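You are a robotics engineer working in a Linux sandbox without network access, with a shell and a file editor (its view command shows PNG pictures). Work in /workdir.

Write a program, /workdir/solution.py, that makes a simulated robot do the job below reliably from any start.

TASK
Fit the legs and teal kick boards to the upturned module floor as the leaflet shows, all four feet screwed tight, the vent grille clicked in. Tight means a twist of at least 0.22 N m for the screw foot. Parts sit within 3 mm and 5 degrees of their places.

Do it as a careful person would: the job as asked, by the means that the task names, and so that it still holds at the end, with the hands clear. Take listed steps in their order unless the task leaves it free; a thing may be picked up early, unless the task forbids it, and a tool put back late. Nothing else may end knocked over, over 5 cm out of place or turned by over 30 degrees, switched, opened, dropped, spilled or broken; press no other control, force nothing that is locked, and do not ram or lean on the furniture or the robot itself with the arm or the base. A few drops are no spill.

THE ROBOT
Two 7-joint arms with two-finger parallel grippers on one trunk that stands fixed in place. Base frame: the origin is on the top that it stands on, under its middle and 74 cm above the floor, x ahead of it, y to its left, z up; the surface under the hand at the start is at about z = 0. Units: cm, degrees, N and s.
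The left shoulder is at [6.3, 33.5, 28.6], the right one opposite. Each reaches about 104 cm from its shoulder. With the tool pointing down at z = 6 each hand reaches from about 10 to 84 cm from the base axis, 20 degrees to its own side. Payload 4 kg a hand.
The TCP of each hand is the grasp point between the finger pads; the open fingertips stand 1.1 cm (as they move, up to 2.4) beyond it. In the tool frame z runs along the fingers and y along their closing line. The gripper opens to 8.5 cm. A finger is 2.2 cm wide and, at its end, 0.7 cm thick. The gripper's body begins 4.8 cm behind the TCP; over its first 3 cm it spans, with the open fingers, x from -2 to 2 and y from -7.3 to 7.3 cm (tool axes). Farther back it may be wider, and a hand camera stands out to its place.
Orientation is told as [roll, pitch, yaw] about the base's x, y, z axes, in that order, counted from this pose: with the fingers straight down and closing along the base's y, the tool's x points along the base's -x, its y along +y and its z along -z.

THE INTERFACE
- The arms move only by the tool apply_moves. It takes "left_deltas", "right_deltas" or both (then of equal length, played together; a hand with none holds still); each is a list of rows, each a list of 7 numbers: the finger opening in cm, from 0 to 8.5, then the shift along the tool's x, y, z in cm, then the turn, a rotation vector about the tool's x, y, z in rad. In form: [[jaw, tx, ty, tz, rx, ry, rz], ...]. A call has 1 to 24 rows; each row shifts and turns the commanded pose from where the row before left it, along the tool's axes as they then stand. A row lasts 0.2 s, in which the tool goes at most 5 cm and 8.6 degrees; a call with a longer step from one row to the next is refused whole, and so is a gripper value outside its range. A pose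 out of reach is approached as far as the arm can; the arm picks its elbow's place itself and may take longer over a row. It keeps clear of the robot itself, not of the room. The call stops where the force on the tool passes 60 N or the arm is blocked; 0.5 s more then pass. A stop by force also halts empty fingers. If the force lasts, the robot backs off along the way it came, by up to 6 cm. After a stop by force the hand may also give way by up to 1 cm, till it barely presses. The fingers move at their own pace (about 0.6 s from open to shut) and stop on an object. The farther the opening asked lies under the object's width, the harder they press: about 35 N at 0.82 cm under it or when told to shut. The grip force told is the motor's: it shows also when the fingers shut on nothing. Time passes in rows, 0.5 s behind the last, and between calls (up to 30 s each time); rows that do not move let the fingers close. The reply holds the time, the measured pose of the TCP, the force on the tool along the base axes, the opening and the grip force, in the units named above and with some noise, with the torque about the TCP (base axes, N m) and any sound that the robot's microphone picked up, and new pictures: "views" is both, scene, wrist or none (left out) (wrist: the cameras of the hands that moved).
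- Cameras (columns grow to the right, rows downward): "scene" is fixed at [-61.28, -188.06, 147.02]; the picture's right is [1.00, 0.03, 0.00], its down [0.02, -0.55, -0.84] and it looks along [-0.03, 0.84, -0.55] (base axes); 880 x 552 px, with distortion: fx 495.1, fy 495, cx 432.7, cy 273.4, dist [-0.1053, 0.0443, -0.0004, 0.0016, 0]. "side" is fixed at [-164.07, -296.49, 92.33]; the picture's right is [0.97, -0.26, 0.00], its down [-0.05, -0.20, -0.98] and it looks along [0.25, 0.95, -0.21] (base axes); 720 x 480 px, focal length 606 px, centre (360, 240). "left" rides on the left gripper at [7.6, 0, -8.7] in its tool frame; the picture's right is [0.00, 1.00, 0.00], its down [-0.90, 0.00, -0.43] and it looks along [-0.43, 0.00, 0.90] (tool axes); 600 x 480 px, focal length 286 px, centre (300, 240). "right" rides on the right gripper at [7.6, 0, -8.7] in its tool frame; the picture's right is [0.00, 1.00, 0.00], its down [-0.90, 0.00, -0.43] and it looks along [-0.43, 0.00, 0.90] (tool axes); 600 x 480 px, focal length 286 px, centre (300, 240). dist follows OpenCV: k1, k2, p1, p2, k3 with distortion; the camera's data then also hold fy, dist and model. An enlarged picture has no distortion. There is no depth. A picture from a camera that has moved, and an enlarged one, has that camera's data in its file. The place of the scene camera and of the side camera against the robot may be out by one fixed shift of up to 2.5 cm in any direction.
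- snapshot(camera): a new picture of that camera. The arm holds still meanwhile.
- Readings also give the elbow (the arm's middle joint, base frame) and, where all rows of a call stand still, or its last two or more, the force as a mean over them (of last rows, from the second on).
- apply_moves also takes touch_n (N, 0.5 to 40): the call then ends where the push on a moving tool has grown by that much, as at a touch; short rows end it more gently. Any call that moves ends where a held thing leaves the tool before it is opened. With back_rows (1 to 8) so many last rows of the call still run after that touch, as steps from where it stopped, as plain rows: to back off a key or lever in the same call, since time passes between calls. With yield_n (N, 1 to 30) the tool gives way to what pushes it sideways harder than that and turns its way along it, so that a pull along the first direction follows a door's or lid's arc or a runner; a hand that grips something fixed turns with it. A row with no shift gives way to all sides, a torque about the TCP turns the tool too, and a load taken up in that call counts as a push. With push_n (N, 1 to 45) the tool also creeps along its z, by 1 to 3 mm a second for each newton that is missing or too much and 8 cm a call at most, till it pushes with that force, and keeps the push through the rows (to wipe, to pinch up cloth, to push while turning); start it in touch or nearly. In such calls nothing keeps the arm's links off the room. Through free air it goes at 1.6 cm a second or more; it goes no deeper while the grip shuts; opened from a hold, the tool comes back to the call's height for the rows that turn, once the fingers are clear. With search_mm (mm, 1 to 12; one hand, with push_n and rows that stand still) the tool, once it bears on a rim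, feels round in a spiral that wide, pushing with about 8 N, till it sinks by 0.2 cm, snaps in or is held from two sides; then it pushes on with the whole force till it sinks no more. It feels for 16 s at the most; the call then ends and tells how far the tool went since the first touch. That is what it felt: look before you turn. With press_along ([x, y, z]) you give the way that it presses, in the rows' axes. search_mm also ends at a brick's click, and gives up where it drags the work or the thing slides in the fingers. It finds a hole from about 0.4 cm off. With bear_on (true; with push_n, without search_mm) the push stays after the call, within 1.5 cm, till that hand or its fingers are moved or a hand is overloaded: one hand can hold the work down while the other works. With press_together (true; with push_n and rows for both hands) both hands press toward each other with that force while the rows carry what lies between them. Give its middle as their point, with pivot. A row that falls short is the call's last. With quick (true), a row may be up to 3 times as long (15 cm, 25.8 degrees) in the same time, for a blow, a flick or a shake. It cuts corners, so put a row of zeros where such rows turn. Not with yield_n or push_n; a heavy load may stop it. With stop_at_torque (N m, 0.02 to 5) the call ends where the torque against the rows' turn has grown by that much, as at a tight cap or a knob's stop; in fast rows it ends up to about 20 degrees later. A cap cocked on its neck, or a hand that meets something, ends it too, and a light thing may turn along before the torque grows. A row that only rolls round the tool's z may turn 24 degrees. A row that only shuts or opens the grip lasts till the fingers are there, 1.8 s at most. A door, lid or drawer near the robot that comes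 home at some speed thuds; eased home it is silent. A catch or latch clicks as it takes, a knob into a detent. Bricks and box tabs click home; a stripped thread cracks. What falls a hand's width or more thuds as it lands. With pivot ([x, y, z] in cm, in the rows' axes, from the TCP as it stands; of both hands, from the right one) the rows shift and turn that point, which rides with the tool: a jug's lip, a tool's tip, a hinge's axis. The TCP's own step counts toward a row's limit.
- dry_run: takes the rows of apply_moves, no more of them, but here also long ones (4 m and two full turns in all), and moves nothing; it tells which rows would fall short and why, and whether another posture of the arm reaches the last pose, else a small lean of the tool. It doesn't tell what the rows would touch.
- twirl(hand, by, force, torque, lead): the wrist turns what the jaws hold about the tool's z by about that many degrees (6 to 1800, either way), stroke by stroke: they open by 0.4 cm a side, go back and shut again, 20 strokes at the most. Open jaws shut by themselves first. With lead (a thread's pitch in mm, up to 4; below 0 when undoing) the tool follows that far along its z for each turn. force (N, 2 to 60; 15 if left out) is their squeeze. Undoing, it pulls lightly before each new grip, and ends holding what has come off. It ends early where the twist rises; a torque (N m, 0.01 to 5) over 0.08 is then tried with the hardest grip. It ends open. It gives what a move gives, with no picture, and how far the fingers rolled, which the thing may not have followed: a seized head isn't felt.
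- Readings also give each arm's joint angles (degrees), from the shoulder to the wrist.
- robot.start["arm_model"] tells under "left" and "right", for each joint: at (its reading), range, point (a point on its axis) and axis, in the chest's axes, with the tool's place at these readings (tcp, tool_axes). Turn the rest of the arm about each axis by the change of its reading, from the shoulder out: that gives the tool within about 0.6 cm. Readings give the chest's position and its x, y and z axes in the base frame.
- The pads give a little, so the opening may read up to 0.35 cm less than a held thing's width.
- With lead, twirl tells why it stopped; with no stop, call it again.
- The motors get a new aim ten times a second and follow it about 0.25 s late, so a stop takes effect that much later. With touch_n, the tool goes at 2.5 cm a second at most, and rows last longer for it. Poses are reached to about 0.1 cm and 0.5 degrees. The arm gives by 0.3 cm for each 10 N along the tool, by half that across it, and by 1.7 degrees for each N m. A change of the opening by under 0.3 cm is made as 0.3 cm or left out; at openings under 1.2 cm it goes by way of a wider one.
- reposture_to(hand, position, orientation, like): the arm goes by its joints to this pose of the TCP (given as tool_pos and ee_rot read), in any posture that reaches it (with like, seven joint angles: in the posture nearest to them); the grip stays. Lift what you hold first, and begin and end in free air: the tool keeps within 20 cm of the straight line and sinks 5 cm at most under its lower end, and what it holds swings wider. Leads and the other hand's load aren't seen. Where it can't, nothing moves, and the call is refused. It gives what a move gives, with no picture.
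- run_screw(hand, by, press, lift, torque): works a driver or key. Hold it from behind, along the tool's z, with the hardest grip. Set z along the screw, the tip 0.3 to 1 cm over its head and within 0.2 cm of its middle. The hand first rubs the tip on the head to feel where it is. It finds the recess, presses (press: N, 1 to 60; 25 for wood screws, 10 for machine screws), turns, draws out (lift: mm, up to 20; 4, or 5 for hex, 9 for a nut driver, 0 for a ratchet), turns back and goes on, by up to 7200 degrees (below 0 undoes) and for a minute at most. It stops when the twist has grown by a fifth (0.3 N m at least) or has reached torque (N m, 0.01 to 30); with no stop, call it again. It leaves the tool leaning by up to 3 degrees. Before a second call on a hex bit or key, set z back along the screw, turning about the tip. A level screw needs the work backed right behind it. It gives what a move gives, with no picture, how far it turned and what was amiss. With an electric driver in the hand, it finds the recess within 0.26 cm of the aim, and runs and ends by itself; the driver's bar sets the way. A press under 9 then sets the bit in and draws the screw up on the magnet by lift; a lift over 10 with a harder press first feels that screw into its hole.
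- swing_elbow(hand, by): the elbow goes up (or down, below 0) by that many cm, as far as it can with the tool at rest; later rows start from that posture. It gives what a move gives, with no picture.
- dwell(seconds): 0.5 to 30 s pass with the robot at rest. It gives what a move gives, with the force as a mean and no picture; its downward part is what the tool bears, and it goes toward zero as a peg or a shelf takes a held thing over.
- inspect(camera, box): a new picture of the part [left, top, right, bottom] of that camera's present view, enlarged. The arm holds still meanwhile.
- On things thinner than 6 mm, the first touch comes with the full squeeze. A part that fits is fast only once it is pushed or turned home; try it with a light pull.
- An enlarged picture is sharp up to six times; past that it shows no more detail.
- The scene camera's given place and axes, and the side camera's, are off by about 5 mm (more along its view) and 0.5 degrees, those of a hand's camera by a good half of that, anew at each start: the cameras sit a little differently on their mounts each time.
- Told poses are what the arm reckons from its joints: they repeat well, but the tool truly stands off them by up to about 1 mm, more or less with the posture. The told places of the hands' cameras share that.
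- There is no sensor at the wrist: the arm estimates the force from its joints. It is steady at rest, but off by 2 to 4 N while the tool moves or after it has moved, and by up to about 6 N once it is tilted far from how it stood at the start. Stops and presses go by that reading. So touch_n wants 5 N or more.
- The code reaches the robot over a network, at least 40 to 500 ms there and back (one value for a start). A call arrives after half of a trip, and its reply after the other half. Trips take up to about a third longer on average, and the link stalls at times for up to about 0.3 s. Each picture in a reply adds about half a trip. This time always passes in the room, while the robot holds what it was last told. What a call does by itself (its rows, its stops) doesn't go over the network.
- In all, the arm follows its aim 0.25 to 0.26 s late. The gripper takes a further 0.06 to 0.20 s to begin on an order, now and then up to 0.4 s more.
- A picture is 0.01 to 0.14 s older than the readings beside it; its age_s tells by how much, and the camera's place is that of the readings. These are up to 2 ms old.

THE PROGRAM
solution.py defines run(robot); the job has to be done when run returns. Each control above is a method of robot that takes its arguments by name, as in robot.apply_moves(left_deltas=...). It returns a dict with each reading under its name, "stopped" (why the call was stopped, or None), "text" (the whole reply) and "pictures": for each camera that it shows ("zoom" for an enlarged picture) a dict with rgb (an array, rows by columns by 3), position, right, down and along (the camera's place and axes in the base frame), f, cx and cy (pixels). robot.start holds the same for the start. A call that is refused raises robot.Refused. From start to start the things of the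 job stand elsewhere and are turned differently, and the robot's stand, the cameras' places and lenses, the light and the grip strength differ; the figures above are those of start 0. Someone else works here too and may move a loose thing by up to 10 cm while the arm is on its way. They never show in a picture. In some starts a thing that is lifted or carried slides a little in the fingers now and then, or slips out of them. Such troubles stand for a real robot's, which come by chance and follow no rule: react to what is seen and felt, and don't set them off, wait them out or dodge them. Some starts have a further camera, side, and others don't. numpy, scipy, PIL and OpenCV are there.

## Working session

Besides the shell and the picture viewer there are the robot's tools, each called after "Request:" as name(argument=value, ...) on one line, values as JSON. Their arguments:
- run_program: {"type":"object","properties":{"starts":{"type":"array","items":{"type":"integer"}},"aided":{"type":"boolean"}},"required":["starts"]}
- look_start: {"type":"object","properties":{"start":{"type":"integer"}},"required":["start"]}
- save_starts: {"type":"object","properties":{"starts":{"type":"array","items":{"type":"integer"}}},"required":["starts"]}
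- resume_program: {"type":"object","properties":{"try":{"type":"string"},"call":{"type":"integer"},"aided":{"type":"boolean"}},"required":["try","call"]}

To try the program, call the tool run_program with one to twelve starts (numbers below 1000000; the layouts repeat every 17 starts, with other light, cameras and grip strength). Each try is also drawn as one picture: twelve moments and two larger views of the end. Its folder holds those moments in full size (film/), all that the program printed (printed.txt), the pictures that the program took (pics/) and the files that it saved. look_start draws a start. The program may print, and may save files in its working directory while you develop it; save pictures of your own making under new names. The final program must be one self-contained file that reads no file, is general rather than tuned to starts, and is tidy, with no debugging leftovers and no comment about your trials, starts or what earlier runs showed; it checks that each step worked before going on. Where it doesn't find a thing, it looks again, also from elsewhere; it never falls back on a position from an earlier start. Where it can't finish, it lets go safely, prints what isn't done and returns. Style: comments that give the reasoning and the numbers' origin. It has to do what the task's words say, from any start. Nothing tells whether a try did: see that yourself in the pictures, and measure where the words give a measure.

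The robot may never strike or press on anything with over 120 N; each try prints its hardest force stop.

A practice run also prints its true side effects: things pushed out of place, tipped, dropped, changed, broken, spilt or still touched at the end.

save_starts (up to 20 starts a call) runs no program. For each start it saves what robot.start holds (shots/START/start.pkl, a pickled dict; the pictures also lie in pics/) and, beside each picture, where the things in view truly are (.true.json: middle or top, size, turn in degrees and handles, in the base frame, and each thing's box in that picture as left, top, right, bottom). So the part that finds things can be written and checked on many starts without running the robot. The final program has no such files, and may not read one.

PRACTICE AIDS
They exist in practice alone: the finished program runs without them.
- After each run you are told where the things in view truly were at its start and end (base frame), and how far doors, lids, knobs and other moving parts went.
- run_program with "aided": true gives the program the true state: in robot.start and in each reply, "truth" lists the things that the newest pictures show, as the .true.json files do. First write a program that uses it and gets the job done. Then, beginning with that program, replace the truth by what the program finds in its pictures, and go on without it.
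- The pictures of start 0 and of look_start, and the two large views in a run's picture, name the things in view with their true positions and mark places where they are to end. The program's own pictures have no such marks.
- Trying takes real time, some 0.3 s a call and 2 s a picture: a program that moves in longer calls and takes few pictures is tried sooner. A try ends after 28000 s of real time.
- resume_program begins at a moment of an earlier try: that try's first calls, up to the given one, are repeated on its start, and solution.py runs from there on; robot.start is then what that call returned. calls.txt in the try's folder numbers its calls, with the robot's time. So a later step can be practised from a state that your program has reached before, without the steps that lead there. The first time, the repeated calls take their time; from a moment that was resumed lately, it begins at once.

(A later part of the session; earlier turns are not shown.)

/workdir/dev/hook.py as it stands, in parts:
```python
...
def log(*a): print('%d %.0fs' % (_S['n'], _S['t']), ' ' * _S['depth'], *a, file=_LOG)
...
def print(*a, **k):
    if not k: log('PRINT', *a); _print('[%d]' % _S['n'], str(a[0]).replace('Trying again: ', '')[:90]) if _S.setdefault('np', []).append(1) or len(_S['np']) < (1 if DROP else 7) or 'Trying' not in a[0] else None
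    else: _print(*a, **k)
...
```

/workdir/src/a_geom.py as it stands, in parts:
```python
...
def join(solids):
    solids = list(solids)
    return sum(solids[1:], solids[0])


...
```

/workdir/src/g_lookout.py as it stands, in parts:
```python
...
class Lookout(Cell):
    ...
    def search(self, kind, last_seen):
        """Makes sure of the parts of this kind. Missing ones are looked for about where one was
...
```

```bash
cd /workdir && cat src/c_view.py
```

```text
# ---------------------------------------------------------------------------- pictures

CAMERA = np.array([7.65, 0, -8.65])  # in the tool frame, as told


class View:
    """One picture from a hand's camera, with the robot as it stood."""

    def __init__(self, arm, picture, robot_solids):
        self.arm = arm
        u, _, vt = np.linalg.svd(np.array([picture['right'], picture['down'], picture['along']]).T)
        # The place comes from the tool's reading, so that what is seen and what is
        # commanded share one frame.
        self.told = pose(apply(arm.T, CAMERA[None])[0])
        self.told[:3, :3] = u @ vt
        self.f, self.centre = picture['f'], np.array([picture['cx'], picture['cy']]) - 0.5
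        self.image = cv2.GaussianBlur(np.asarray(picture['rgb'], np.float32), (0, 0), 0.8)
        self.size = np.array(self.image.shape[1::-1])
        self.robot_solids = robot_solids[robot_solids.distance(self.eye[None])[:, 0] > 0.5]  # all but the camera itself
        self.free = ~self.mask(self.robot_solids, 4)
        # Ratios of colours hardly change with light and shade. In log(red / blue) the bench
        # lies about 0.5 above all that is black, grey or white, whatever the colour cast,
        # and in log(green / red) teal lies about 0.45 above them.
        red, green, blue = np.moveaxis(np.log(self.image + 6), 2, 0)
        self.warm = red - blue
        if arm.warmth is None:
            arm.warmth = np.percentile(self.warm[self.free & (self.warm > 0.28)], 40)
        self.thing = np.clip((arm.warmth - 0.12 - self.warm) / 0.16, 0, 1)
        self.teal = np.clip((green - red - 0.1) / 0.15, 0, 1)
        self.plain = self.thing * (1 - self.teal)
        # A board that mirrors the lamp turns white, over twice as bright as the wood.
        self.grey = self.image.mean(axis=2)
        glare = self.thing * (self.grey > 1.8 * np.average(self.grey, weights=1.001 - self.thing))
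        self.fields = {TEAL: np.maximum(self.teal, glare), BLACK: self.plain * (1 - glare), GREY: self.plain}

    @property
    def camera(self):
        return self.told @ self.arm.mount

    @property
    def eye(self):
        return self.camera[:3, 3]

    def pixels(self, points):
        q = apply(inv(self.camera), points)
        return q[..., :2] / np.maximum(q[..., 2:], 0.05) * self.f + self.centre

    def cast(self, pixels, height):
        """Where the rays through these pixels meet a level plane."""
        rays = np.c_[(pixels - self.centre) / self.f, np.ones(len(pixels))] @ self.camera[:3, :3].T
        return self.eye + rays * (height - self.eye[2]) / np.minimum(rays[:, 2:], -1e-3)

    def shows(self, pixels, border=4):
        return ((pixels > border) & (pixels < self.size - 1 - border)).all(axis=-1)

    def mask(self, solids, widen=0):
        """The pixels that these solids cover. Rings are left open."""
        mask = np.zeros(self.size[::-1], np.uint8)
        for corners, bore in zip(solids.corners(), solids.bore):
            depth = apply(inv(self.camera), corners)[:, 2]
            front, back = corners[depth > 1], corners[depth <= 1]
            if len(front) == 0:
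                continue
            share = ((depth[depth > 1, None] - 1) / (depth[depth > 1, None] - depth[None, depth <= 1]))[..., None]
            cut = (front[:, None] + share * (back[None] - front[:, None])).reshape(-1, 3)
            outline = np.round(16 * self.pixels(np.vstack([front, cut]))).astype(np.int32)
            if bore > 1 and len(back) == 0:
                width = max(1, int(0.8 * self.f / depth.mean()))
                cv2.polylines(mask, [(outline[:16] + outline[16:]) // 2], True, 1, width, shift=4)
            else:
                cv2.fillConvexPoly(mask, cv2.convexHull(outline), 1, shift=4)
        return widened(mask, widen)


def lookup(field, pixels):
    x, y = np.moveaxis(np.rint(pixels).astype(int), -1, 0)
    return field[np.clip(y, 0, field.shape[0] - 1), np.clip(x, 0, field.shape[1] - 1)]


def widened(mask, by):
    """The mask grown by so many pixels, or shrunk if below zero."""
    kernel = cv2.getStructuringElement(cv2.MORPH_ELLIPSE, (2 * abs(by) + 1,) * 2)
    return (cv2.dilate if by > 0 else cv2.erode)(mask.astype(np.uint8), kernel) > 0


# ----------------------------------------------------------------------- fitting edges

TRIALS = np.vstack([np.zeros(6), np.random.default_rng(0).uniform(-1, 1, (2500, 6))])


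class Edges:
    """The edges of a part that one view should show, and the contrast found across them."""

    def __init__(self, part, view, screens):
        edges = moved_edges(part.T, part.kind.edges(apply(inv(part.T), view.eye[None])[0]))
        edges = edges[view.shows(view.pixels(edges[:, :3]))]
        keep = ~join([part.solids, view.robot_solids, *screens]).hide(edges[:, :3], view.eye)
        self.view, self.points, self.pixels = view, edges[keep, :3], view.pixels(edges[keep, :3])
        along = view.pixels(self.points + EDGE_STEP * edges[keep, 3:]) - self.pixels
        length = norm(along, axis=1) + 1e-9
        self.along = along / length[:, None]
        self.across = self.along[:, ::-1] * [-1, 1]
        self.weight = np.minimum(length / 5, 1)  # points closer than 5 px tell the same
        # How many pixels an edge shifts across itself for each cm that its point moves.
        depth = apply(inv(view.camera), self.points)[:, 2:]
        slope = np.c_[self.across * view.f, -(self.across * (self.pixels - view.centre)).sum(axis=1)] / depth
        self.slope = slope @ view.camera[:3, :3].T

    def shifts(self, frame):
        """Pixels per cm along, and per degree about, the axes of this frame."""
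        R = frame[:3, :3]
        return np.c_[self.slope @ R, np.radians(np.cross(self.points - frame[:3, 3], self.slope)) @ R]

    def contrast(self, offsets):
        """The change of colour per pixel at these evenly spaced offsets across each edge."""
        at = self.pixels[:, None] + offsets[:, None] * self.across[:, None]
        colours = [sum(cv2.remap(self.view.image, np.float32(at + (side * self.across + t * self.along)[:, None]), None,
                                 cv2.INTER_LINEAR, borderMode=cv2.BORDER_REPLICATE) for t in (-1.5, 0, 1.5)) / 3
                   for side in (-0.5, 0.5)]
        return norm(colours[1] - colours[0], axis=2)

    def nearest(self, reach):
        """The offset of the best edge within reach, and how far to trust it (0 to 1)."""
        offsets = steps(reach + 0.5, 0.5)
        c = self.contrast(offsets)
        peaks = c[:, 1:-1] * (c[:, 1:-1] >= c[:, 2:]) * (c[:, 1:-1] > c[:, :-2])
        j = (peaks * np.exp(-(offsets[1:-1] / reach) ** 2)).argmax(axis=1)
        before, top, after = (c[np.arange(len(c)), j + k] for k in range(3))
        between = 0.5 * (before - after) / np.minimum(before - 2 * top + after, -1e-6)
        # Grain and noise give up to 2 grey levels per pixel.
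        return (offsets[j + 1] + np.clip(between, -1, 1) * (offsets[1] - offsets[0]),
                np.clip((peaks.max(axis=1) > 0) * (top - 2) / 8, 0, 1))


def seen_edges(parts, views, screens):
    found = (Edges(part, view, [*screens, *(p.solids for p in parts if p is not part)])
             for part in parts for view in views)
    return [edges for edges in found if len(edges.points) > 3]


def fit(parts, views, play, axes=UPRIGHT, screens=(), calibrate=False):
    """Moves the parts, as one rigid body, to where their edges lie on those in the views.
    play tells how far they may be off: cm along and degrees about the given axes. With
    calibrate, the cameras' mounts are fitted too. Returns the share of edges that match."""
    play = np.maximum(np.array(play, float), 0.004)
    frame = pose(np.mean([part.middle for part in parts], axis=0))
    frame[:3, :3] = axes[:3, :3]
    arms = list({view.arm.name: view.arm for view in views}.values()) if calibrate else []

    def move(twist):
        D = frame @ pose(twist[:3], twist[3:6]) @ inv(frame)
        for part in parts:
            part.T = D @ part.T
        for k, arm in enumerate(arms, 1):
            arm.mount = arm.mount @ pose(*twist[6 * k:6 * k + 6].reshape(2, 3))

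    # First try many poses, in a shrinking range: following the nearest edge would lock on
    # to a parallel one.
    total, span = np.zeros(6 + 6 * len(arms)), play
    for _ in range(0 if calibrate else 3):
        score, widest = np.zeros(len(TRIALS)), 0
        for edges in seen_edges(parts, views, screens):
            shifts = edges.shifts(frame) @ (TRIALS * span).T
            reach = int(min(np.abs(shifts).max(), 80)) + 2
            c = edges.contrast(np.arange(-reach, reach + 1.0))
            c = cv2.GaussianBlur(c / (c + 8), (0, 1), max(0.7, reach / 14))
            index = np.clip(np.rint(shifts).astype(int) + reach, 0, 2 * reach)
            score += edges.weight @ np.take_along_axis(c, index, axis=1)
            widest = max(widest, reach)
        twist = span * TRIALS[(score * (1 - 0.03 * (TRIALS ** 2).mean(axis=1))).argmax()]
        move(np.r_[twist, total[6:] * 0])
        total[:6] += twist
        span = span / 3
        if widest < 12:
            break

    # Then least squares, with outliers weighted down. The mounts are off by about 3 mm and 0.3 degrees.
    spread = np.r_[play / 2, [0.3] * 6 * len(arms)]
    match = 0.0
    for reach in (7, 5, 3, 2, 2) if calibrate else (3, 2, 2):
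        found = seen_edges(parts, views, screens)
        if not found:
            return 0.0
        J = np.vstack([np.hstack([e.shifts(frame)] + [-e.shifts(e.view.camera) * (e.view.arm is arm) for arm in arms])
                       for e in found])
        offsets, trust = np.hstack([e.nearest(reach) for e in found])
        weight = np.hstack([e.weight for e in found])
        twist = np.zeros(len(total))
        for _ in range(5):
            w = weight * trust / (1 + ((offsets - J @ twist) / (0.3 * reach)) ** 2)
            twist = np.linalg.solve(J.T * w @ J + np.diag(spread ** -2), J.T @ (w * offsets) - total / spread ** 2)
        move(twist)
        total += twist
        match = np.average((np.abs(offsets - J @ twist) < 1) * (trust > 0.15), weights=weight)
    return match


def evidence(part, views, screens):
    """How much of the part's edges is found within 2 px, the depth of a foot's flutes. Unlike
    a share, this does not favour a pose that hides the faint edges."""
    found = ((edges.weight, *edges.nearest(3)) for edges in seen_edges([part], views, screens))
    return sum(weight @ ((np.abs(offsets) < 2) & (trust > 0.15)) for weight, offsets, trust in found)


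# ---------------------------------------------------------------------- finding things

def cover(poses, points, views, fields, signs=1.0):
    """For each pose, how well the points fall on the views' fields. Points with a negative
    sign should miss them. Views count as far as they show the points."""
    total, count = np.zeros(len(poses)), np.full(len(poses), len(points) / 4)
    moved = apply(poses, points)
    for view, field in zip(views, fields):
        pixels = view.pixels(moved)
        valid = view.shows(pixels) & lookup(view.free, pixels)
        total += (lookup(field, pixels) * valid * signs).sum(axis=1)
        count += valid.sum(axis=1)
    return total / count


def best_cover(poses, *what):
    scores = cover(poses, *what)
    return poses[scores.argmax()], scores.max()


def level_poses(x, y, yaw):
    trials = grid(x, y, [0], [0], [0], yaw)
    return pose(trials[:, :3], trials[:, 3:])


def find_floor(views):
    """The floor is a smooth panel with a sharp outline, lying about square before the robot."""
    outline = FLOOR.fixed_edges[np.isclose(FLOOR.fixed_edges[:, 2], FLOOR_TOP), :3][::5]
    fields = []
    for view in views:
        slope = norm(np.dstack(np.gradient(view.image, axis=(0, 1))), axis=2)
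        fields.append(cv2.GaussianBlur(slope / (slope + 6), (0, 0), 2.5))
    T, _ = best_cover(level_poses(32 + steps(10, 0.7), steps(40, 0.7), steps(6, 3)),
                      np.vstack([outline, outline * [0.82, 0.87, 1]]), views, fields, np.repeat([1, -1], len(outline)))
    floor = Part(FLOOR, T)
    # One view at a time, since the cameras are not calibrated yet.
    if max(fit([Part(FLOOR, T)], [view], (1, 1, 0.4, 1, 1, 3)) * (share_seen(floor, view) > 0.6) for view in views) > 0.5:
        return floor


def find_leaflet(floor, views):
    """The leaflet's white margin, against the wood before and beside it."""
    def border(inset):
        rise = np.linspace(0.08, 0.6, 10)
        low = [(-9.65 + 0.34 * inset if inset > 0 else -9.65 + inset, y, max(0, inset)) for y in steps(20, 2)]
        return np.array(low + [(-9.65 * (1 - t), side * (21 - inset), 26.5 * t) for t in rise for side in (-1, 1)])
    T, score = best_cover(level_poses(60 + steps(10, 0.7), floor.T[1, 3] + steps(20, 0.7), steps(12, 2)),
                          np.vstack([border(0.7), border(-0.7)]), views,
                          [cv2.GaussianBlur(view.plain, (0, 0), 3) for view in views], np.repeat([1, -1], len(border(1))))
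    if score > 0.2:
        return Part(LEAFLET, T)


def share_seen(part, view, screens=()):
    points = apply(part.T, part.kind.skin[::5])
    pixels = view.pixels(points)
    seen = view.shows(pixels) & lookup(view.free, pixels)
    return (seen & ~join(screens).hide(points, view.eye) if screens else seen).mean()


def backing(part, view, screens):
    """How well the part's silhouette is filled by its colour and not overrun by it: about 0.9
    where it is there, 0 where not."""
    own = part.solids
    body = view.mask(own[own.colour == part.kind.colour])
    px = max(1, round(0.12 * view.f / norm(part.middle - view.eye)))  # 1.2 mm, in pixels
    inside = widened(body, -px) & view.free
    around = widened(body, 5 * px) & ~view.mask(own, 2 * px) & view.free & ~view.mask(join(screens), 3)
    field = view.fields[part.kind.colour]
    filled = field if part.kind.colour != TEAL else np.maximum(field, view.mask(own[own.colour != TEAL]) * view.thing)
    return (filled[inside].mean() if inside.any() else 0) - (field[around].mean() if around.any() else 0)


def ring_shares(part, views, screens):
    """How much of a board's rings should be seen and shows black, and how much doesn't."""
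    points, own = apply(part.T, part.kind.rings), part.solids
    shares = np.zeros(2)
    for view in views if len(points) else ():
        pixels = view.pixels(points)
        seen = view.shows(pixels) & ~join([own[own.colour == TEAL], view.robot_solids, *screens]).hide(points, view.eye)
        black = widened(view.fields[BLACK] > 0.5, 1)
        shares += [(seen & lookup(field, pixels)).mean() / len(views) for field in (black, ~black)]
    return shares


def off_shade(part, views, screens):
    """Whether a board lacks its rings, a leg is too light, or another part too dark. Legs show
    about half the brightness of the wood about them, feet nearly one and a half times it."""
    if part.kind.colour == TEAL:
        black, other = ring_shares(part, views, screens)
        return other > 0.1 + 0.7 * black

    def brightness(view):
        body = view.mask(part.solids) & view.free
        wood = widened(body, 14) & (view.thing < 0.2)
        return np.median(view.grey[body]) / np.median(view.grey[wood]) if body.any() and wood.any() else 0.8
    light = np.median([brightness(view) for view in views])
    return light > 1 if part.kind is LEG else light < 0.65


def likeness(part, views, screens, play=(1, 1, 0, 0, 0, 8)):
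    """Fits a part to the views, as a rule along a level top, and tells how well it explains them (0 to 1)."""
    match = fit([part], views, play, screens=screens)
    return 0.6 * np.median([backing(part, view, screens) for view in views]) + 0.4 * match - 0.3 * off_shade(part, views, screens)


def support(floor, kind, spot):
    """The height at which a part rests there: on the floor's panel, in the rack's slots or on the bench."""
    x, y, _ = apply(inv(floor.T), spot[None])[0]
    if abs(x) < 10 and abs(y) < 14:
        return FLOOR_TOP
    return 0.5 if kind.colour == TEAL and abs(x - 2) < 4 and 17 < y < 40.5 else 0.0


def resting(kind, rests, spot, floor, views, screens):
    """Yields the part in each of these rests, where its silhouette fits best near the spot,
    with the views that show it."""
    reach = 1.3 + 0.3 * kind.reach
    shifts = steps(reach, max(0.6, reach / 6))
    for rest in rests:
        centred = pose(support(floor, kind, spot) * Z - Part(kind, rest).middle * [1, 1, 0]) @ rest
        near = sorted((v for v in views if share_seen(Part(kind, pose(spot * [1, 1, 0]) @ centred), v, screens) > 0.5),
                      key=lambda v: norm(v.eye - spot))[:5]
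        turns = [0] if kind.round and abs(rest[2, 2]) > 0.99 else np.arange(0, 360, 10)
        T, score = best_cover(level_poses(spot[0] + shifts, spot[1] + shifts, turns) @ centred, kind.dots, near,
                              [cv2.GaussianBlur(v.fields[kind.colour], (0, 0), 2) for v in near])
        if score > 0.4:
            # The silhouette hardly tells a part from the same turned end for end; its edges do.
            about = pose(Part(kind, T).middle)
            T = kind.grounded(T, support(floor, kind, about[:3, 3]))
            for turn in (0, 180) if len(turns) > 1 and kind is not GRILLE else (0,):
                yield Part(kind, about @ spin(Z, turn) @ inv(about) @ T), near


def identify(kinds, spot, floor, views, screens):
    """The part of one of these kinds, lying as it usually does, that best explains what the
    views show near this spot; or None."""
    found = [(likeness(part, near, screens), part) for kind in kinds
             for part, near in resting(kind, kind.rests[:kind.usual], spot, floor, views, screens)]
    score, part = max(found, key=lambda pair: pair[0], default=(0, None))
    return part if score > 0.68 else None


def tumbled(kind, spot, views, screens, chance, count=400):
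    """The part in six quite different attitudes, each where its silhouette fits the views: it
    should lie on the pixels of its colour near the spot, and leave none of them over. Many poses
    drawn at random climb side by side, in ever smaller steps."""
    known, fields, samples = join(screens), [], []
    for view in views:
        neutral, field = view.mask(known[known.colour != WOOD], 2), view.fields[kind.colour]
        fields.append(cv2.GaussianBlur(np.where(neutral, 0.7, np.maximum(field, 0.7 * view.thing)), (0, 0), 2))
        pixels = np.argwhere(widened((field > 0.5) & view.free & ~neutral, -2))[:, ::-1]
        pixels = pixels[norm(view.cast(pixels, spot[2]) - spot, axis=1) < kind.reach + 4]
        if len(pixels):
            samples.append((view, spread_out(pixels[::5], 24)))

    def explained(T):
        points = apply(T, dots)
        score = 2 * cover(T, dots, views, fields) + np.minimum(points[..., 2].min(axis=1), 0)
        for view, pixels in samples:
            x, y = np.float32(view.pixels(points).T[:, :, None] - pixels.T[:, None, :, None])
            near = (0.3 + 0.12 * kind.reach) * view.f / norm(spot - view.eye)  # about the dots' spacing
            score += (1 / (1 + (x * x + y * y).min(axis=0) / near ** 2)).mean(axis=0) / len(samples)
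        return score

    T = pose(spot * [1, 1, 0] + chance.uniform((-3, -3, 1), (3, 3, 8), (count, 3)), chance.normal(size=(count, 3)) * 120)
    dots, score = kind.dots - kind.middle, np.zeros(count)
    levers = np.sqrt(dots.var(axis=0).sum() - dots.var(axis=0))  # about each axis
    for step in np.geomspace(2, 0.1, 100):
        shift, turn = step * chance.normal(size=(2, count, 3)) * (chance.random((2, count, 3)) < 0.4)
        trial = T @ pose(shift, np.degrees(turn / levers))
        scores = explained(trial)
        T[scores > score], score = trial[scores > score], np.maximum(score, scores)
    T, parts = T[np.argsort(-score)], []
    while len(T) and len(parts) < 6:
        parts.append(Part(kind, T[0] @ pose(-kind.middle)))
        axes = [2] if kind.round else [0, 1, 2]
        T = T[(np.abs((T[:, :3, axes] * T[:1, :3, axes]).sum(axis=1)) < np.cos(np.radians(15))).any(axis=1)]
    return parts


def recognise(kind, spot, floor, views, screens, chance):
    """The part near this spot, however it lies, from close views of it from several sides; or None.
    It lies in a plain rest unless another attitude fits clearly better."""
    def judged(part, play, odds):
        fit([part], views, play, screens=screens)
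        like = likeness(part, views, screens, np.multiply(play, 0.4))
        black, other = ring_shares(part, views, screens)
        sunk = apply(part.T, kind.skin)[:, 2].min() < -0.4
        return odds * like ** 3 * (1 + 0.5 * (black - other)) * (1 - 0.5 * sunk) * evidence(part, views, screens), like, part

    anyhow = 0.7, 0.7, 0.7, 12, 12, 12
    found = sorted((judged(part, anyhow, 1) for part in tumbled(kind, spot, views, screens, chance)), key=lambda guess: -guess[0])
    # A silhouette leaves open which end is which, and which face.
    found += [judged(Part(kind, part.T @ flip), anyhow, 1) for _, _, part in found[:3] for flip in kind.flips[1:]]
    found += [judged(part, (1, 1, 0, 0, 0, 8), 1.2) for part, _ in resting(kind, kind.rests, found[0][2].middle, floor, views, screens)]
    _, like, part = max(found, key=lambda guess: guess[0])
    return part if like > 0.6 else None


def blobs(view, bench, known):
    """What the view shows on the bench besides wood and the known solids: for each patch of a
    part's size, whether it is teal, and the pixel at its middle."""
    unknown = view.free & view.mask(bench, -3) & ~view.mask(known[known.colour != WOOD], 4)
    for teal, field in ((True, view.teal), (False, view.plain)):
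        patches = cv2.morphologyEx(np.uint8((field > 0.5) & unknown), cv2.MORPH_OPEN, np.ones((5, 5)))
        _, _, stats, middles = cv2.connectedComponentsWithStats(patches)
        for area, middle in zip(stats[1:, cv2.CC_STAT_AREA], middles[1:]):
            q = apply(inv(view.camera), view.cast(middle[None], 2))[0]
            if 6 < area * (q[2] / view.f) ** 2 * q[2] / norm(q) < (220 if teal else 90):
                yield teal, middle
```

```bash
cd /workdir && cat dev/hook.py dev/build.py dev/lg.sh dev/sum.sh; ls runs | tail -20; W=170 dev/lg.sh 028_start203 484 512
```

```text
# ---- development hook (not part of the final program)
import pickle, time, traceback
np.set_printoptions(precision=2, suppress=True, linewidth=200)
_LOG = open('log.txt', 'a', buffering=1)
_S = dict(n=CALL0, job=None, t=0.0, truth={}, depth=0)
def log(*a): print('%d %.0fs' % (_S['n'], _S['t']), ' ' * _S['depth'], *a, file=_LOG)
_print = print
def print(*a, **k):
    if not k: log('PRINT', *a); _print('[%d]' % _S['n'], str(a[0]).replace('Trying again: ', '')[:90]) if _S.setdefault('np', []).append(1) or len(_S['np']) < (1 if DROP else 7) or 'Trying' not in a[0] else None
    else: _print(*a, **k)
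def _p6(T): return np.r_[T[:3, 3], turn_of(T)]
_call = Arm.call
def _logged_call(self, method, **a):
    _S['n'] += 1
    try:
        r = _call(self, method, **a)
        if 'heard' in r['text'] and 'heard' not in r: log('KEYS', list(r))
    finally:
        r = self.readings; _S['t'] = r['time']
        for o in r.get('truth') or []: _S['truth'][o['name'], round(o['centre'][0]), round(o['centre'][1])] = o
        opt = {k: v for k, v in a.items() if not k.endswith('deltas') and k not in ('views', 'hand', 'press_along')}
        extra = [l for l in r.get('text', '').split('\n') if not l.startswith(('left', 'right', 'time', 'chest', 'truth', 'stopped', 'picture'))]
        rows = a.get(self.name + '_deltas', [])
        if r.get('stopped') or opt or extra or VERBOSE:
            log('.', self.name[0], method[:5], len(rows), opt, self.reading('tool_pos'), 'F', self.reading('force'), 'w', self.width, (r.get('stopped') or '')[:110], ' | '.join(extra)[:260])
    return r
Arm.call = _logged_call
def _wrap(cls, name, show=None):
    f = getattr(cls, name)
    def g(self, *a, **k):
        if show is None: log(name, *[getattr(x, 'name', None) or getattr(getattr(x, 'kind', None), 'name', '') for x in a])
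        _S['depth'] += 1
        t = time.process_time()
        pre = show and show(self, a, None, None)
        try: r = f(self, *a, **k)
        finally: _S['depth'] -= 1
        if show: log(name, *show(self, a, r, pre), 'cpu %.1f' % (time.process_time() - t))
        return r
    setattr(cls, name, g)
for _n in ('pick', 'pass_over', 'set_down', 'insert', 'line_up', 'tighten', 'turn_right_way_up', 'survey', 'useful_place'): _wrap(Job, _n)
_wrap(Job, 'measure_hold', lambda s, a, r, pre: a[0].grip.hold if pre is None else ('m %.2f' % r, 'd', a[0].grip.hold[:3, :3] @ (inv(pre) @ a[0].grip.hold)[:3, :3] @ a[0].load.kind.middle * 0 + apply(a[0].grip.hold, a[0].load.kind.middle[None])[0] - apply(pre, a[0].load.kind.middle[None])[0], turn_of(a[0].grip.hold @ inv(pre)), 'at', a[0].load.middle))
_wrap(Job, 'check_floor', lambda s, a, r, pre: s.floor.T if pre is None else ('m %.2f' % r, _p6(inv(pre) @ s.floor.T)[[0, 1, 5]]))
_wrap(Job, 'in_place', lambda s, a, r, pre: 1 if pre is None else (a[0].kind.name, r[0], r[1] and np.r_[r[1].middle - a[0].middle, gap(r[1].T, a[0].T)[1]]))
_wrap(Job, 'update', lambda s, a, r, pre: [list(s.loose)] if pre is None else ('+', [(p.kind.name, p.middle.round(1).tolist(), round(float(p.T[2, 2]), 1)) for p in s.loose if p not in pre[0]], '-', [(p.kind.name, p.middle.round(1).tolist()) for p in pre[0] if p not in s.loose]))
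_wrap(Job, 'choose', lambda s, a, r, pre: 1 if pre is None else (None,) if r is None else (r[0].middle, r[1].name, 'grip', r[2].T[:3, 3], r[2].T[:3, 2], 'q', r[1].joints(r[3] @ r[2].T).round()))
_wrap(Job, 'travel', lambda s, a, r, pre: 1 if pre is None else (a[0].name[0], a[1][:3, 3], a[0].posture().round(), a[0].reading('joint angles').round()))
_rec = recognise
def recognise(kind, spot, floor, views, screens, chance):
    t = time.process_time(); p = _rec(kind, spot, floor, views, screens, chance)
    log('recognise', kind.name, spot.round(1), len(views), p and (p.middle.round(2), p.T[2, :3].round(2)), 'cpu %.1f' % (time.process_time() - t))
    pickle.dump(dict(kind=kind.name, spot=spot, T=p and p.T, views=_S['looks'][-len(views):]), open('r%04d.pkl' % _S['n'], 'wb'))
    return p
_like = likeness
def likeness(part, views, screens, *a):
    T = part.T; s = _like(part, views, screens, *a)
    if _S['job'] and part in _S['job'].loose: log('confirm %.2f' % s, part.middle - Part(part.kind, T).middle)
    return s
_KINDS = {k.name: k for k in (*KIT, FLOOR, LEAFLET)}
def _state(j):
    P = lambda p: p and (p.kind.name, p.T)
    return dict(floor=P(j.floor), leaflet=P(j.leaflet), loose=[P(p) for p in j.loose], fitted=[P(p) for p in j.fitted],
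                arms=[(a.mount, a.warmth, a.jaw, P(a.load), a.grip and (a.grip.T, a.grip.width)) for a in j.arms],
                readings={k: v for k, v in j.left.readings.items() if k not in ('pictures', 'truth')})
def _restore(j, d):
    P = lambda p: p and Part(_KINDS[p[0]], p[1])
    j.floor, j.leaflet, j.loose, j.fitted = P(d['floor']), P(d['leaflet']), [P(p) for p in d['loose']], [P(p) for p in d['fitted']]
    for a, (m, w, jaw, load, grip) in zip(j.arms, d['arms']): a.mount, a.warmth, a.jaw, a.load, a.grip = m, w, jaw, P(load), grip and Grip(*grip)
_look = Job.look
def _saved_look(self, arm):
    _S['job'] = self
    v = _look(self, arm); _S.setdefault('looks', []).append(_S['n'])
    pic = arm.readings['pictures'][arm.name]
    pickle.dump(dict(state=_state(self), hand=arm.name, pic={**pic, 'rgb': cv2.imencode('.jpg', np.asarray(pic['rgb']), [1, 95])[1]}, truth=arm.readings.get('truth')), open('v%04d.pkl' % _S['n'], 'wb'))
    return v
Job.look = _saved_look
_fit_part = Job.fit_part
def _checkpointed(self, kind):
    pickle.dump(_state(self), open('s%04d.pkl' % _S['n'], 'wb')); log('=== fit_part', kind.name)
    if STOP_AT is not None and len(self.fitted) >= STOP_AT: raise SystemExit
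    return _fit_part(self, kind)
Job.fit_part = _checkpointed
_travel = Job.travel
def _dropping(self, arm, goal):
    rng = _S.setdefault('rng', np.random.default_rng(abs(int(1e4 * self.floor.T[0, 3])) + SEED)) if self.floor else None
    key = len(self.fitted)
    if arm.load and DROP and key not in _S.setdefault('dropped', set()):
        _S['dropped'].add(key)
        path = self.route(arm, goal) if rng.random() < DROP and (not KINDS or arm.load.kind.name[:2] in KINDS) else None
        if path is not None:
            k = rng.integers(0, max(1, len(path) - 1)); lo = max(0, k - 12)
            if lo: arm.follow(path[:lo])
            poses = np.concatenate([arm.T[None], path[lo:k + 3]])
            rows = [[0.0 if i < k - lo else arm.grip.width + 1.2, *D[:3, 3].tolist(), *np.radians(turn_of(D)).tolist()] for i, D in enumerate(inv(poses[:-1]) @ poses[1:])]
            log('INJECTED DROP', arm.load.kind.name, (path[k] @ arm.grip.hold)[:3, 3])
            arm.call('apply_moves', **{arm.name + '_deltas': rows + [[rows[-1][0]] + [0] * 6]})
            arm.set_jaw(0.0); arm.set_jaw(0.0)
    return _travel(self, arm, goal)
Job.travel = _dropping
_run = run
def run(robot):
    try:
        if STATE:
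            d = pickle.loads(STATE)
            robot.start = {**d['readings'], **robot.start, 'arm_model': d['readings']['arm_model'], 'chest position': d['readings']['chest position']}
            Job.survey = lambda self: _restore(self, d)
            skip = [len(d['fitted'])]
            def fit_part(self, kind):
                if skip[0]: skip[0] -= 1
                else: _checkpointed(self, kind)
            Job.fit_part = fit_part
        _run(robot)
        log('END')
    except SystemExit: pass
    except Exception:
        log(traceback.format_exc()); _print('[%d]' % _S['n'], traceback.format_exc()[-120:])
import glob,sys,re
args=dict(a.split('=') for a in sys.argv[1:] if '=' in a)
s=''.join(open(f).read() for f in sorted(glob.glob('/workdir/src/*.py')))
if 'final' not in sys.argv:
    st=args.get('state')
    s+='\nCALL0=%d\nSTATE=%r\nSTOP_AT=%s\nVERBOSE=%s\n'%(int(re.findall(r's(\d+)\.pkl',st)[0]) if st else 0,open(st,'rb').read() if st else None,args.get('stop'),args.get('v',0))+'DROP=%s\nSEED=%s\nKINDS=%r\n'%(args.get('drop',0),args.get('seed',0),args.get('kinds',''))+open('/workdir/dev/hook.py').read()
open('/workdir/solution.py','w').write(s);compile(s,'solution.py','exec');print(len(s.split('\n')),'lines')
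#!/bin/bash
# lg.sh run from to [grep -v pattern]
awk -v a=$2 -v b=$3 '$1>=a && $1<=b' /workdir/runs/$1/log.txt | grep -v "update + \[\] - \[\]\|line_up\| insert\|  pick ${4:+\|$4}" | sed 's/ cpu [0-9.]*//; s/  */ /g; s/\[ /[/g; s/ \]/]/g; s/apply //; s/check_//; s/measure_//' | cut -c1-${W:-200}
#!/bin/bash
# one line per part: sum.sh run...
python - "$@" <<'P'
import sys,re,glob
for run in sys.argv[1:]:
  for f in sorted(glob.glob('/workdir/runs/%s*/log.txt'%run)):
    print('==',f.split('/')[-2]);cur=[]
    def flush():
        out=[]
        for c in cur:
            if out and out[-1][0]==c: out[-1][1]+=1
            else: out.append([c,1])
        s=' '.join(c+('*%d'%n if n>1 else '') for c,n in out)
        if len(cur)>3: print(s[:330])
    for l in open(f):
        w=l.split()
        if len(w)<3: continue
        if w[2]=='===': flush();cur=['%s %s:'%(w[0],w[4])]
        elif w[2]=='INJECTED': cur.append('DROP')
        elif w[2]=='recognise': cur.append('R?' if ' None ' in l else 'R@'+w[0])
        elif w[2]=='choose' and w[3]!='None' and l.split('s ',1)[1].index('choose')<4: cur.append('pick')
        elif w[2] in('pass_over','set_down','insert'): cur.append(w[2][:3])
        elif w[2]=='PRINT' and 'Done' not in l: cur.append('['+re.sub(r'Trying again: |the |leg |short board |long board |foot |grille |\.','',' '.join(w[3:]))[:22]+']')
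    flush()
P
023_start7
023_start8
024_start10
025_start200
025_start201
025_start202
025_start203
026_start200
026_start201
026_start202
026_start203
026_start204
026_start205
027_start202
028_start200
028_start201
028_start202
028_start203
028_start204
028_start205
486 1209s hold m 0.58 d [0.01 0. -0.02] [0.02 0.11 -0.] at [38.2 -14.61 10.35]
486 1209s floor m 0.51 [0. -0.04 0.56]
490 1214s . r 5 {'touch_n': 8.0} [38.27 -14.42 11.54] F [-1.1 -1.2 6.] w 4.24 
491 1215s hold m 0.58 d [-0.01 -0.01 0.] [-0.02 0.11 -0.] at [38.16 -14.49 9.32]
492 1220s . r 23 {'push_n': 6} [38.2 -14.68 11.54] F [-0.1 0.2 5.2] w 4.24 
493 1222s tighten right foot
498 1244s . r twirl 0 {'by': 1080, 'force': 15, 'torque': 0.65, 'lead': 1.25} [38.07 -14.52 10.59] F [0.8 -0.1 1.2] w 0.76 the grip shut on nothing fingers rolled: 60.0 |
499 1310s . r twirl 0 {'by': 1080, 'force': 15, 'torque': 0.65, 'lead': 1.25} [38.34 -14.53 10.6] F [0.6 -0.6 0.6] w 1.41 it turns too hard, or the strokes slip, at about
500 1382s . r twirl 0 {'by': 1080, 'force': 15, 'torque': 0.65, 'lead': 1.25} [38.29 -14.42 10.89] F [0.4 -1.3 1.1] w 0.0 the grip shut on nothing fingers rolled: 467.0 |
501 1384s . r twirl 0 {'by': 1080, 'force': 15, 'torque': 0.65, 'lead': 1.25} [38.29 -14.42 10.89] F [0.2 -1.2 1.] w 0.0 the jaws are shut, and hold nothing fingers rolle
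502 1386s . r twirl 0 {'by': 1080, 'force': 15, 'torque': 0.65, 'lead': 1.25} [38.29 -14.42 10.89] F [0.2 -1.2 1.] w 0.0 the jaws are shut, and hold nothing fingers rolle
503 1388s . r twirl 0 {'by': 1080, 'force': 15, 'torque': 0.65, 'lead': 1.25} [38.29 -14.42 10.89] F [0.2 -1.3 1.] w 0.0 the jaws are shut, and hold nothing fingers rolle
505 1390s floor m 0.63 [0.05 0.05 -0.63]
505 1390s in_place foot False None
506 1392s travel r [38.19 -14.58 24.46] [30. 12. 105. 0. 63. 120.] [72. 16. 55. 106. -15. 65. -102.]
507 1394s floor m 0.69 [-0.04 -0.01 0.04]
507 1394s in_place foot False None
508 1398s travel r [38.16 -14.58 24.46] [30. 12. 104. -0. 63. -15.] [52. 13. 27. 105. -6. 64. 22.]
509 1399s floor m 0.72 [0.03 0.01 0.09]
509 1399s in_place foot False [0.08 0.1 -1.1 0.58]
509 1399s === fit_part foot
509 1399s choose [44.26 -4.84 1.55] right grip [0. 0. 2.92] [0. 0. -1.] q [29. 55. 76. 11. 69. -122.]
511 1406s travel r [47.27 -4.84 8.82] [28. 53. 69. 11. 78. -121.] [29. 53. 2. 69. -12. 79. 122.]
512 1407s confirm 0.85 [0.19 -0.09 -0.]
```

```bash
cd /workdir && cat > dev/feet.py <<'E'
import sys,re,glob
for f in sorted(sum((glob.glob('/workdir/runs/%s*/log.txt'%r) for r in sys.argv[1:]),[])):
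    L=open(f).read().split('\n')
    for i,l in enumerate(L):
        if ' tighten ' in l:
            pre=L[max(0,i-8):i]
            j=max(k for k,p in enumerate(pre) if 'check_floor' in p)
            def z(l): return float(re.search(r'\} \[([^\]]*)\]',l).group(1).split()[2])
            def F(l): return re.search(r'F \[([^\]]*)\]',l).group(1).split()[2]
            out=[]
            for p in pre[j+1:]:
                if 'touch_n' in p: out.append('low %.2f F%s%s'%(z(p),F(p),'!' if 'touch' in p.split(' w ')[1] else ''))
                elif 'search' in p: out.append('SEARCH %.2f'%z(p))
                elif 'push_n' in p: out.append('thr %.2f F%s'%(z(p),F(p)))
                elif 'measure_hold' in p: out.append('at %s'%re.search(r'at \[([^\]]*)\]',p).group(1).split()[2])
            tw=[]
            for p in L[i+1:i+8]:
                if 'twirl' in p: tw.append('%.2f/%s'%(z(p),(re.search(r'rolled: ([-\d.]+)',p) or [0,'?'])[1]))
            print(f.split('/')[-2][:3],f.split('/')[-2][9:],L[i].split()[0],' '.join(out),'|',' '.join(tw))
E
python dev/feet.py 023 024 028 | cut -c1-170
```

```text
023 13 229 low 11.06 F-0.2 at 9.1 thr 10.98 F5.8 | 10.62/760.0 10.28/720.0 10.04/552.0 10.00/1.0
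023 13 264 low 11.11 F2.9 at 9.16 thr 11.04 F10.2 | 10.65/840.0 10.51/720.0 10.43/450.0 10.43/1.0
023 13 303 low 11.42 F1.6 low 11.42 F7.7 SEARCH 11.01 low 11.01 F-0.6 at 9.18 thr 10.96 F6.2 | 10.72/780.0 10.41/720.0 10.32/618.0 10.28/1.0
023 13 352 low 11.02 F1.5 at 9.2 thr 10.97 F7.1 | 10.66/820.0 10.41/720.0 10.28/450.0 10.28/1.0
023 15 214 low 11.50 F3.8 at 9.43 thr 11.12 F6. | 10.46/810.0 10.23/720.0 10.09/609.0 10.08/1.0
023 15 244 low 11.10 F-1. at 9.12 thr 11.04 F6.6 | 10.56/850.0 10.30/720.0 10.15/449.0 10.15/1.0
023 15 275 low 11.08 F0.7 at 9.24 thr 11.01 F4.6 | 10.75/830.0 10.42/720.0 10.24/515.0 10.25/1.0
023 2 230 low 11.11 F4.2 at 9.26 thr 11.06 F3.6 | 10.62/810.0 10.44/720.0 10.30/552.0 10.31/1.0
023 2 267 low 11.07 F5. at 9.29 thr 10.99 F7.4 | 10.58/860.0 10.35/720.0 10.29/463.0 10.26/1.0
023 2 304 low 11.08 F3.1 at 9.19 thr 11.03 F5.7 | 10.66/870.0 10.50/720.0 10.44/398.0 10.44/1.0
023 2 349 low 11.03 F4.6 at 9.15 thr 11.00 F6.1 | 10.63/730.0 10.48/720.0 10.47/695.0 10.46/1.0
023 7 232 low 11.14 F1.2 at 9.14 thr 11.11 F5.9 | 10.71/740.0 10.64/720.0 10.58/578.0 10.60/1.0
023 7 264 low 11.10 F4.5 at 9.19 thr 11.06 F6.8 | 10.62/800.0 10.45/720.0 10.26/552.0 10.23/1.0
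023 7 294 low 11.10 F2.2 at 9.2 thr 11.08 F4.8 | 10.72/750.0 10.57/720.0 10.37/629.0 10.34/0.0
023 7 338 low 11.12 F5.5 at 9.3 thr 11.09 F8. | 10.65/770.0 10.48/720.0 10.41/593.0 10.34/1.0
023 8 233 low 11.11 F1.1 at 9.21 thr 11.07 F5.2 | 10.80/780.0 10.68/720.0 10.65/501.0 10.61/1.0
023 8 264 low 11.07 F0.3 at 9.18 thr 11.01 F7.2 | 10.59/830.0 10.31/720.0 10.21/474.0 10.18/1.0
023 8 295 low 11.04 F2.7 at 9.21 thr 11.01 F7. | 10.80/780.0 10.59/720.0 10.43/604.0 10.40/1.0
023 8 345 low 11.10 F3.4 at 9.19 thr 11.08 F4.4 | 10.66/840.0 10.56/720.0 10.44/506.0 10.43/1.0
028 202 314 low 11.47 F2.3 low 11.46 F8.7 SEARCH 11.10 low 11.10 F-0.4 at 9.13 thr 11.05 F5.4 | 10.64/810.0 10.42/720.0 10.23/475.0 10.23/1.0
028 202 343 low 11.02 F0.8 at 9.16 thr 10.96 F4.5 | 10.67/810.0 10.43/710.0 10.19/578.0 10.14/1.0
028 202 391 low 11.07 F-0.3 at 9.13 thr 11.05 F4.4 | 10.55/830.0 10.35/720.0 10.09/507.0 10.07/1.0
028 202 443 low 11.37 F4.4 at 9.3 thr 10.97 F4.9 | 10.77/770.0 10.59/720.0 10.49/552.0 10.49/1.0
028 203 442 low 11.43 F2.4 low 11.42 F8.2 SEARCH 11.07 low 11.07 F7.2 at 9.13 thr 11.00 F5.5 | 10.49/800.0 10.21/720.0 10.04/540.0 10.01/1.0
028 203 493 low 11.54 F6. at 9.32 thr 11.54 F5.2 | 10.59/60.0 10.60/384.0 10.89/467.0 10.89/0.0 10.89/0.0 10.89/0.0
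028 203 570 low 11.42 F1.9 low 11.42 F2.3 SEARCH 11.00 low 11.00 F4.2 at 9.31 thr 10.83 F7.3 | 10.58/820.0 10.47/720.0 10.29/475.0 10.30/1.0
028 203 641 low 11.47 F1.3 low 11.47 F1.1 SEARCH 11.09 low 11.09 F1.9 at 9.1 thr 11.09 F5.5 | 10.57/800.0 10.46/720.0 10.27/630.0 10.25/1.0
028 205 416 low 11.07 F-1.5 at 9.19 thr 11.01 F4.4 | 10.67/800.0 10.53/720.0 10.44/593.0 10.42/1.0
028 205 489 low 11.00 F-0.7 at 9.11 thr 10.92 F7.2 | 10.72/740.0 10.47/720.0 10.19/558.0 10.18/1.0
028 205 558 low 11.37 F-0.6 low 11.37 F-0.6 SEARCH 11.02 low 11.02 F4.4 at 9.3 thr 11.00 F3.7 | 10.56/790.0 10.34/720.0 10.30/670.0 10.30/1.0
028 205 626 low 11.43 F0.8 at 9.27 thr 11.40 F5.7 | 10.65/760.0 10.46/710.0 10.19/720.0 10.15/192.0 10.14/1.0
```

```bash
cd /workdir && dev/sum.sh 028 | cut -c1-260; cat dev/ov.py dev/rv.py dev/st.py dev/t2.py
```

```text
== 028_start200
33 leg: pick ins DROP [slipped out of fingers] R@52 pick ins
124 leg: pick ins DROP [slipped out of fingers] R@145 pick*2 set pick ins
190 short: pick ins DROP [slipped out of fingers] R@209 R@218 [no hand can get at sho] R? R@232 R@241 [no hand can get at sho] R@248 R@255 [no hand can get at sho] R? R@269 R@278 [no hand can get at sho] R@286 R@293 [no hand can get at sho] R? R@307 R@316 [no 
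== 028_start201
35 leg: pick ins DROP [slipped out of fingers] R@55 pick ins
77 leg: pick ins DROP [slipped out of fingers] R@96 pick ins
119 leg: pick ins DROP [slipped out of fingers] R@133 pick ins
154 leg: [no hand can get at leg] R@156 [no hand can get at leg] R@158 [no hand can get at leg] R@160 [no hand can get at leg] R@162 [no hand can get at leg] R@164 [no hand can get at leg] R@166 [no hand can get at leg] R@168 [no hand can get at leg] R@170 [no
== 028_start202
33 leg: pick ins DROP [slipped out of fingers] R@54 pick ins
126 leg: pick ins DROP [slipped out of fingers] R@146 pick ins
169 short: pick ins DROP [slipped out of fingers] R@193 pick ins
270 foot: pick ins DROP [slipped out of fingers] R@291 pick ins
351 foot: pick ins DROP [slipped out of fingers] R@370 pick ins
401 foot: pick*2 set pick ins
453 grille: pick pas DROP [slipped out of fingers] R?*3 R@554 [no hand can get at gri] R@562 [no hand can get at gri] R?*8 R@711 [no hand can get at gri] R?*7 [Not done: a is nowhere]
== 028_start203
40 leg: pick ins DROP [slipped out of fingers] R@60 pick ins
82 leg: pick ins DROP [slipped out of fingers] R@101 pick ins
127 leg: pick ins DROP [slipped out of fingers] R@145 pick*2 set pick ins
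185 leg: pick pas DROP [slipped out of fingers] R@206 pick pas ins
244 short: pick ins DROP [slipped out of fingers] R@264 pick [is not where it was] R@276 pick ins
299 short: pick pas ins
339 long: pick ins DROP [slipped out of fingers] R@358 pick pas ins
395 foot: pick ins DROP [slipped out of fingers] R@416 pick ins
452 foot: pick ins DROP [slipped out of fingers] R@472 pick ins
509 foot: pick ins DROP [slipped out of fingers] R@530 pick pas ins
580 foot: pick*2 set DROP [slipped out of fingers] R@600 pick*2 set pick ins
650 grille: pick pas DROP [slipped out of fingers] R@676 [no hand can get at gri] R@683 [no hand can get at gri] R@690 [no hand can get at gri] R@697 [no hand can get at gri] R@704 [no hand can get at gri] R@712 [no hand can get at gri] R@719 [no hand can get 
== 028_start204
34 leg: pick ins DROP [slipped out of fingers] R@54 pick ins
77 leg: pick ins DROP [slipped out of fingers] R@96 pick ins
124 leg: pick ins DROP [slipped out of fingers] R@141 pick ins
164 leg: pick pas DROP [slipped out of fingers] R@180 pick pas ins
219 short: pick ins DROP [slipped out of fingers] R@240 [no hand can get at sho] R@247 R@254 [no hand can get at sho] R@261 R@268 [no hand can get at sho] R@275 R@282 pick ins [did not go in] ins [did not go in] ins [did not go in] pick set R@350 pick ins [did
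== 028_start205
37 leg: pick ins DROP [slipped out of fingers] R@59 pick ins
79 leg: pick ins DROP [slipped out of fingers] R@98 pick ins
119 leg: pick [is not where it was] R@130 pick ins DROP [slipped out of fingers] R@151 pick pas ins
185 leg: pick*2 set DROP [slipped out of fingers] R@205 pick*2 set pick ins
246 short: pick ins DROP [slipped out of fingers] R@266 pick ins
318 long: pick ins DROP [slipped out of fingers] R@339 pick pas ins
376 foot: pick ins DROP [slipped out of fingers] R@394 pick ins
426 foot: pick pas DROP [slipped out of fingers] R@450 pick pas ins
499 foot: pick*2 set DROP [slipped out of fingers] R@518 pick*2 set pick ins
568 foot: pick*2 set DROP [slipped out of fingers] R@587 pick pas ins
637 grille: pick ins DROP [slipped out of fingers] R@658 pick pas ins
exec(open('/workdir/dev/load.py').read())
_KINDS = {k.name: k for k in (*KIT, FLOOR, LEAFLET)}
def lv(run,n):
    f=(glob.glob('/workdir/runs/%s/v%04d.pkl'%(run,n))+glob.glob('/workdir/runs/%s*/v%04d.pkl'%(run,n)))[0];v=pickle.load(open(f,'rb'));d=v['state']
    j=Job(types.SimpleNamespace(start=d['readings']));P=lambda p: p and Part(_KINDS[p[0]], p[1])
    j.floor, j.leaflet, j.loose, j.fitted = P(d['floor']), P(d['leaflet']), [P(p) for p in d['loose']], [P(p) for p in d['fitted']]
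    for a, (m, w, jaw, load, grip) in zip(j.arms, d['arms']): a.mount, a.warmth, a.jaw, a.load, a.grip = m, w, jaw, P(load), grip and Grip(*grip)
    arm=getattr(j,v['hand']);pic={**v['pic'],'rgb':cv2.imdecode(v['pic']['rgb'],1)}
    w=View(arm,pic,join(a.body() for a in j.arms)+POLE);w.rgb=pic['rgb'];w.truth=v['truth']
    return j,arm,w
def overlay(j,v,parts=None,crop=None,sc=1,gamma=1,label='',mask=True):
    im=(255*(v.rgb/255.)**gamma).astype(np.uint8);x0,y0,x1,y1=crop or (0,0,600,480)
    im=cv2.resize(im[y0:y1,x0:x1],None,fx=sc,fy=sc,interpolation=cv2.INTER_CUBIC)
    if mask:
        m=cv2.resize(v.free[y0:y1,x0:x1].astype(np.uint8),im.shape[1::-1],interpolation=cv2.INTER_NEAREST)
        cv2.drawContours(im,cv2.findContours(m,cv2.RETR_LIST,cv2.CHAIN_APPROX_NONE)[0],-1,(0,0,255),1)
    for p in (parts if parts is not None else [p for p in [j.floor]+j.parts() if p]):
        try: e=Edges(p,v,j.screens(p))
        except Exception: continue
        col=(255,0,0) if p in (j.left.load,j.right.load) else (255,255,0) if p in j.loose else (0,255,0)
        for x,y in (e.pixels-[x0,y0]+.5)*sc-.5: cv2.circle(im,(int(round(x)),int(round(y))),1 if sc>1 else 0,col,-1)
    cv2.putText(im,label,(3,13),0,.45,(255,255,0),1)
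    return im
if __name__=='__main__' and sys.argv[0].endswith('ov.py'):
    kw=dict(a.split('=') for a in sys.argv[2:] if '=' in a);ims=[]
    for n in [a for a in sys.argv[2:] if '=' not in a]:
        run=sys.argv[1]
        if ':' in n: run,n=run+n.split(':')[0],n.split(':')[1]
        j,arm,v=lv(run,int(n))
        ims.append(overlay(j,v,[] if kw.get('bare') else None,crop=eval(kw.get('crop','None')),sc=float(kw.get('sc',1)),gamma=float(kw.get('g',1)),label=run[-8:]+' '+n,mask=not kw.get('bare')))
    sheet(ims,int(kw.get('cols',2)))
import sys
_a=sys.argv[1:];sys.argv=['x'];__name__='x'
exec(open('/workdir/dev/ov.py').read())
ims=[]
for n in _a[1:]:
    r=pickle.load(open(glob.glob('/workdir/runs/%s*/r%04d.pkl'%(_a[0],int(n)))[0],'rb'))
    for k in r['views']:
        j,a,v=lv(_a[0],k)
        ims.append(overlay(j,v,[Part(_KINDS[r['kind']],r['T'])] if r['T'] is not None else [],label='%s %d'%(n,k)))
sheet(ims,3,0.85)
exec(open('/workdir/dev/load.py').read())
_KINDS = {k.name: k for k in (*KIT, FLOOR, LEAFLET)}
def ls(run,n):
    f=sorted(glob.glob('/workdir/runs/%s/[sv]%04d.pkl'%(run,n)))[0];d=pickle.load(open(f,'rb'));d=d.get('state',d)
    j=Job(types.SimpleNamespace(start=d['readings']));P=lambda p: p and Part(_KINDS[p[0]], p[1])
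    j.floor, j.leaflet, j.loose, j.fitted = P(d['floor']), P(d['leaflet']), [P(p) for p in d['loose']], [P(p) for p in d['fitted']]
    for a, (m, w, jaw, load, grip) in zip(j.arms, d['arms']): a.mount, a.warmth, a.jaw, a.load, a.grip = m, w, jaw, P(load), grip and Grip(*grip)
    return j
def put(arm,T,w=None):
    q=arm.joints(T);r=arm.readings;n=arm.name
    r[n+'_tool_pos']=T[:3,3].tolist();r[n+'_ee_rot']=Rotation.from_matrix((T@inv(DOWN))[:3,:3]).as_euler('xyz',degrees=True).tolist()
    r[n+'_elbow']=arm.frames(q)[0][:3,3].tolist();a=list(r[n+'_joint angles']);a[6]=q[5]*arm.roll_sign;r[n+'_joint angles']=a
    if w is not None: r[n+'_grip_width']=w;arm.jaw=w
# symbolic rehearsal of recovery plans: t2.py run n kind
import sys
_a=sys.argv[1:]
exec(open('/workdir/dev/st.py').read())
def rehearse(j,kind,T,most=8):
    part=Part(kind,T);others=[p for p in j.loose if p.kind is kind];j.loose=[p for p in j.loose if p is not others[0]]+[part];j.failed=[];steps_=''
    for a in j.arms: put(a,j.parking(a),8.5);a.load=None
    for _ in range(most):
        arm=next((a for a in j.arms if a.load),None)
        if arm is None:
            c=j.choose([part],(j.seating,j.passing,j.standing,j.staging))
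            if c is None: return steps_+' NOGRIP'
            part,arm,grip,part.T=c;ch=part,arm,grip;j.loose.remove(part);arm.load,arm.grip=part,grip;steps_+=' pick'+arm.name[0]
        elif j.seating(arm,part,arm.grip)[1] is not None: return steps_+' seat'
        else:
            _,m,g=j.passing(arm,part,arm.grip)
            if m is not None: arm.load=None;o=j.other(arm);o.load,o.grip=part,g;steps_+=' pass'
            else:
                j.failed.append(ch)
                try: part.T=j.useful_place(arm)
                except Setback: return steps_+' NOPLACE'
                arm.load=None;j.loose.append(part);steps_+=' put(%.0f,%.0f,z%.1f)'%(*part.middle[:2],part.T[2,2])
    return steps_+' LOOP'
rng=np.random.default_rng(int(_a[4]) if len(_a)>4 else 0)
for i in range(int(_a[3])):
    j=ls(_a[0],int(_a[1]));kind=[k for k in KIT if k.name.startswith(_a[2])][0]
    while True:
        r=rng.integers(1 if kind.usual==1 else 0,len(kind.rests));spot=np.array([rng.uniform(10,50),j.floor.T[1,3]+rng.uniform(-40,30),0]);yaw=rng.uniform(0,360)
        if kind is LEG: r=1
        rest=kind.rests[r];T=pose(spot+support(j.floor,kind,spot)*Z,yaw*Z)@pose(-Part(kind,rest).middle*[1,1,0])@rest
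        ob=j.obstacles(j.left,alone=True)
        if ob.distance(apply(T,kind.skin)).min()>-0.05: break
    t=time.process_time();print('rest',r,'at',(spot-j.floor.T[:3,3]).round(),'yaw %.0f'%yaw,rehearse(j,kind,T),'%.0fs'%(time.process_time()-t),flush=True)
```

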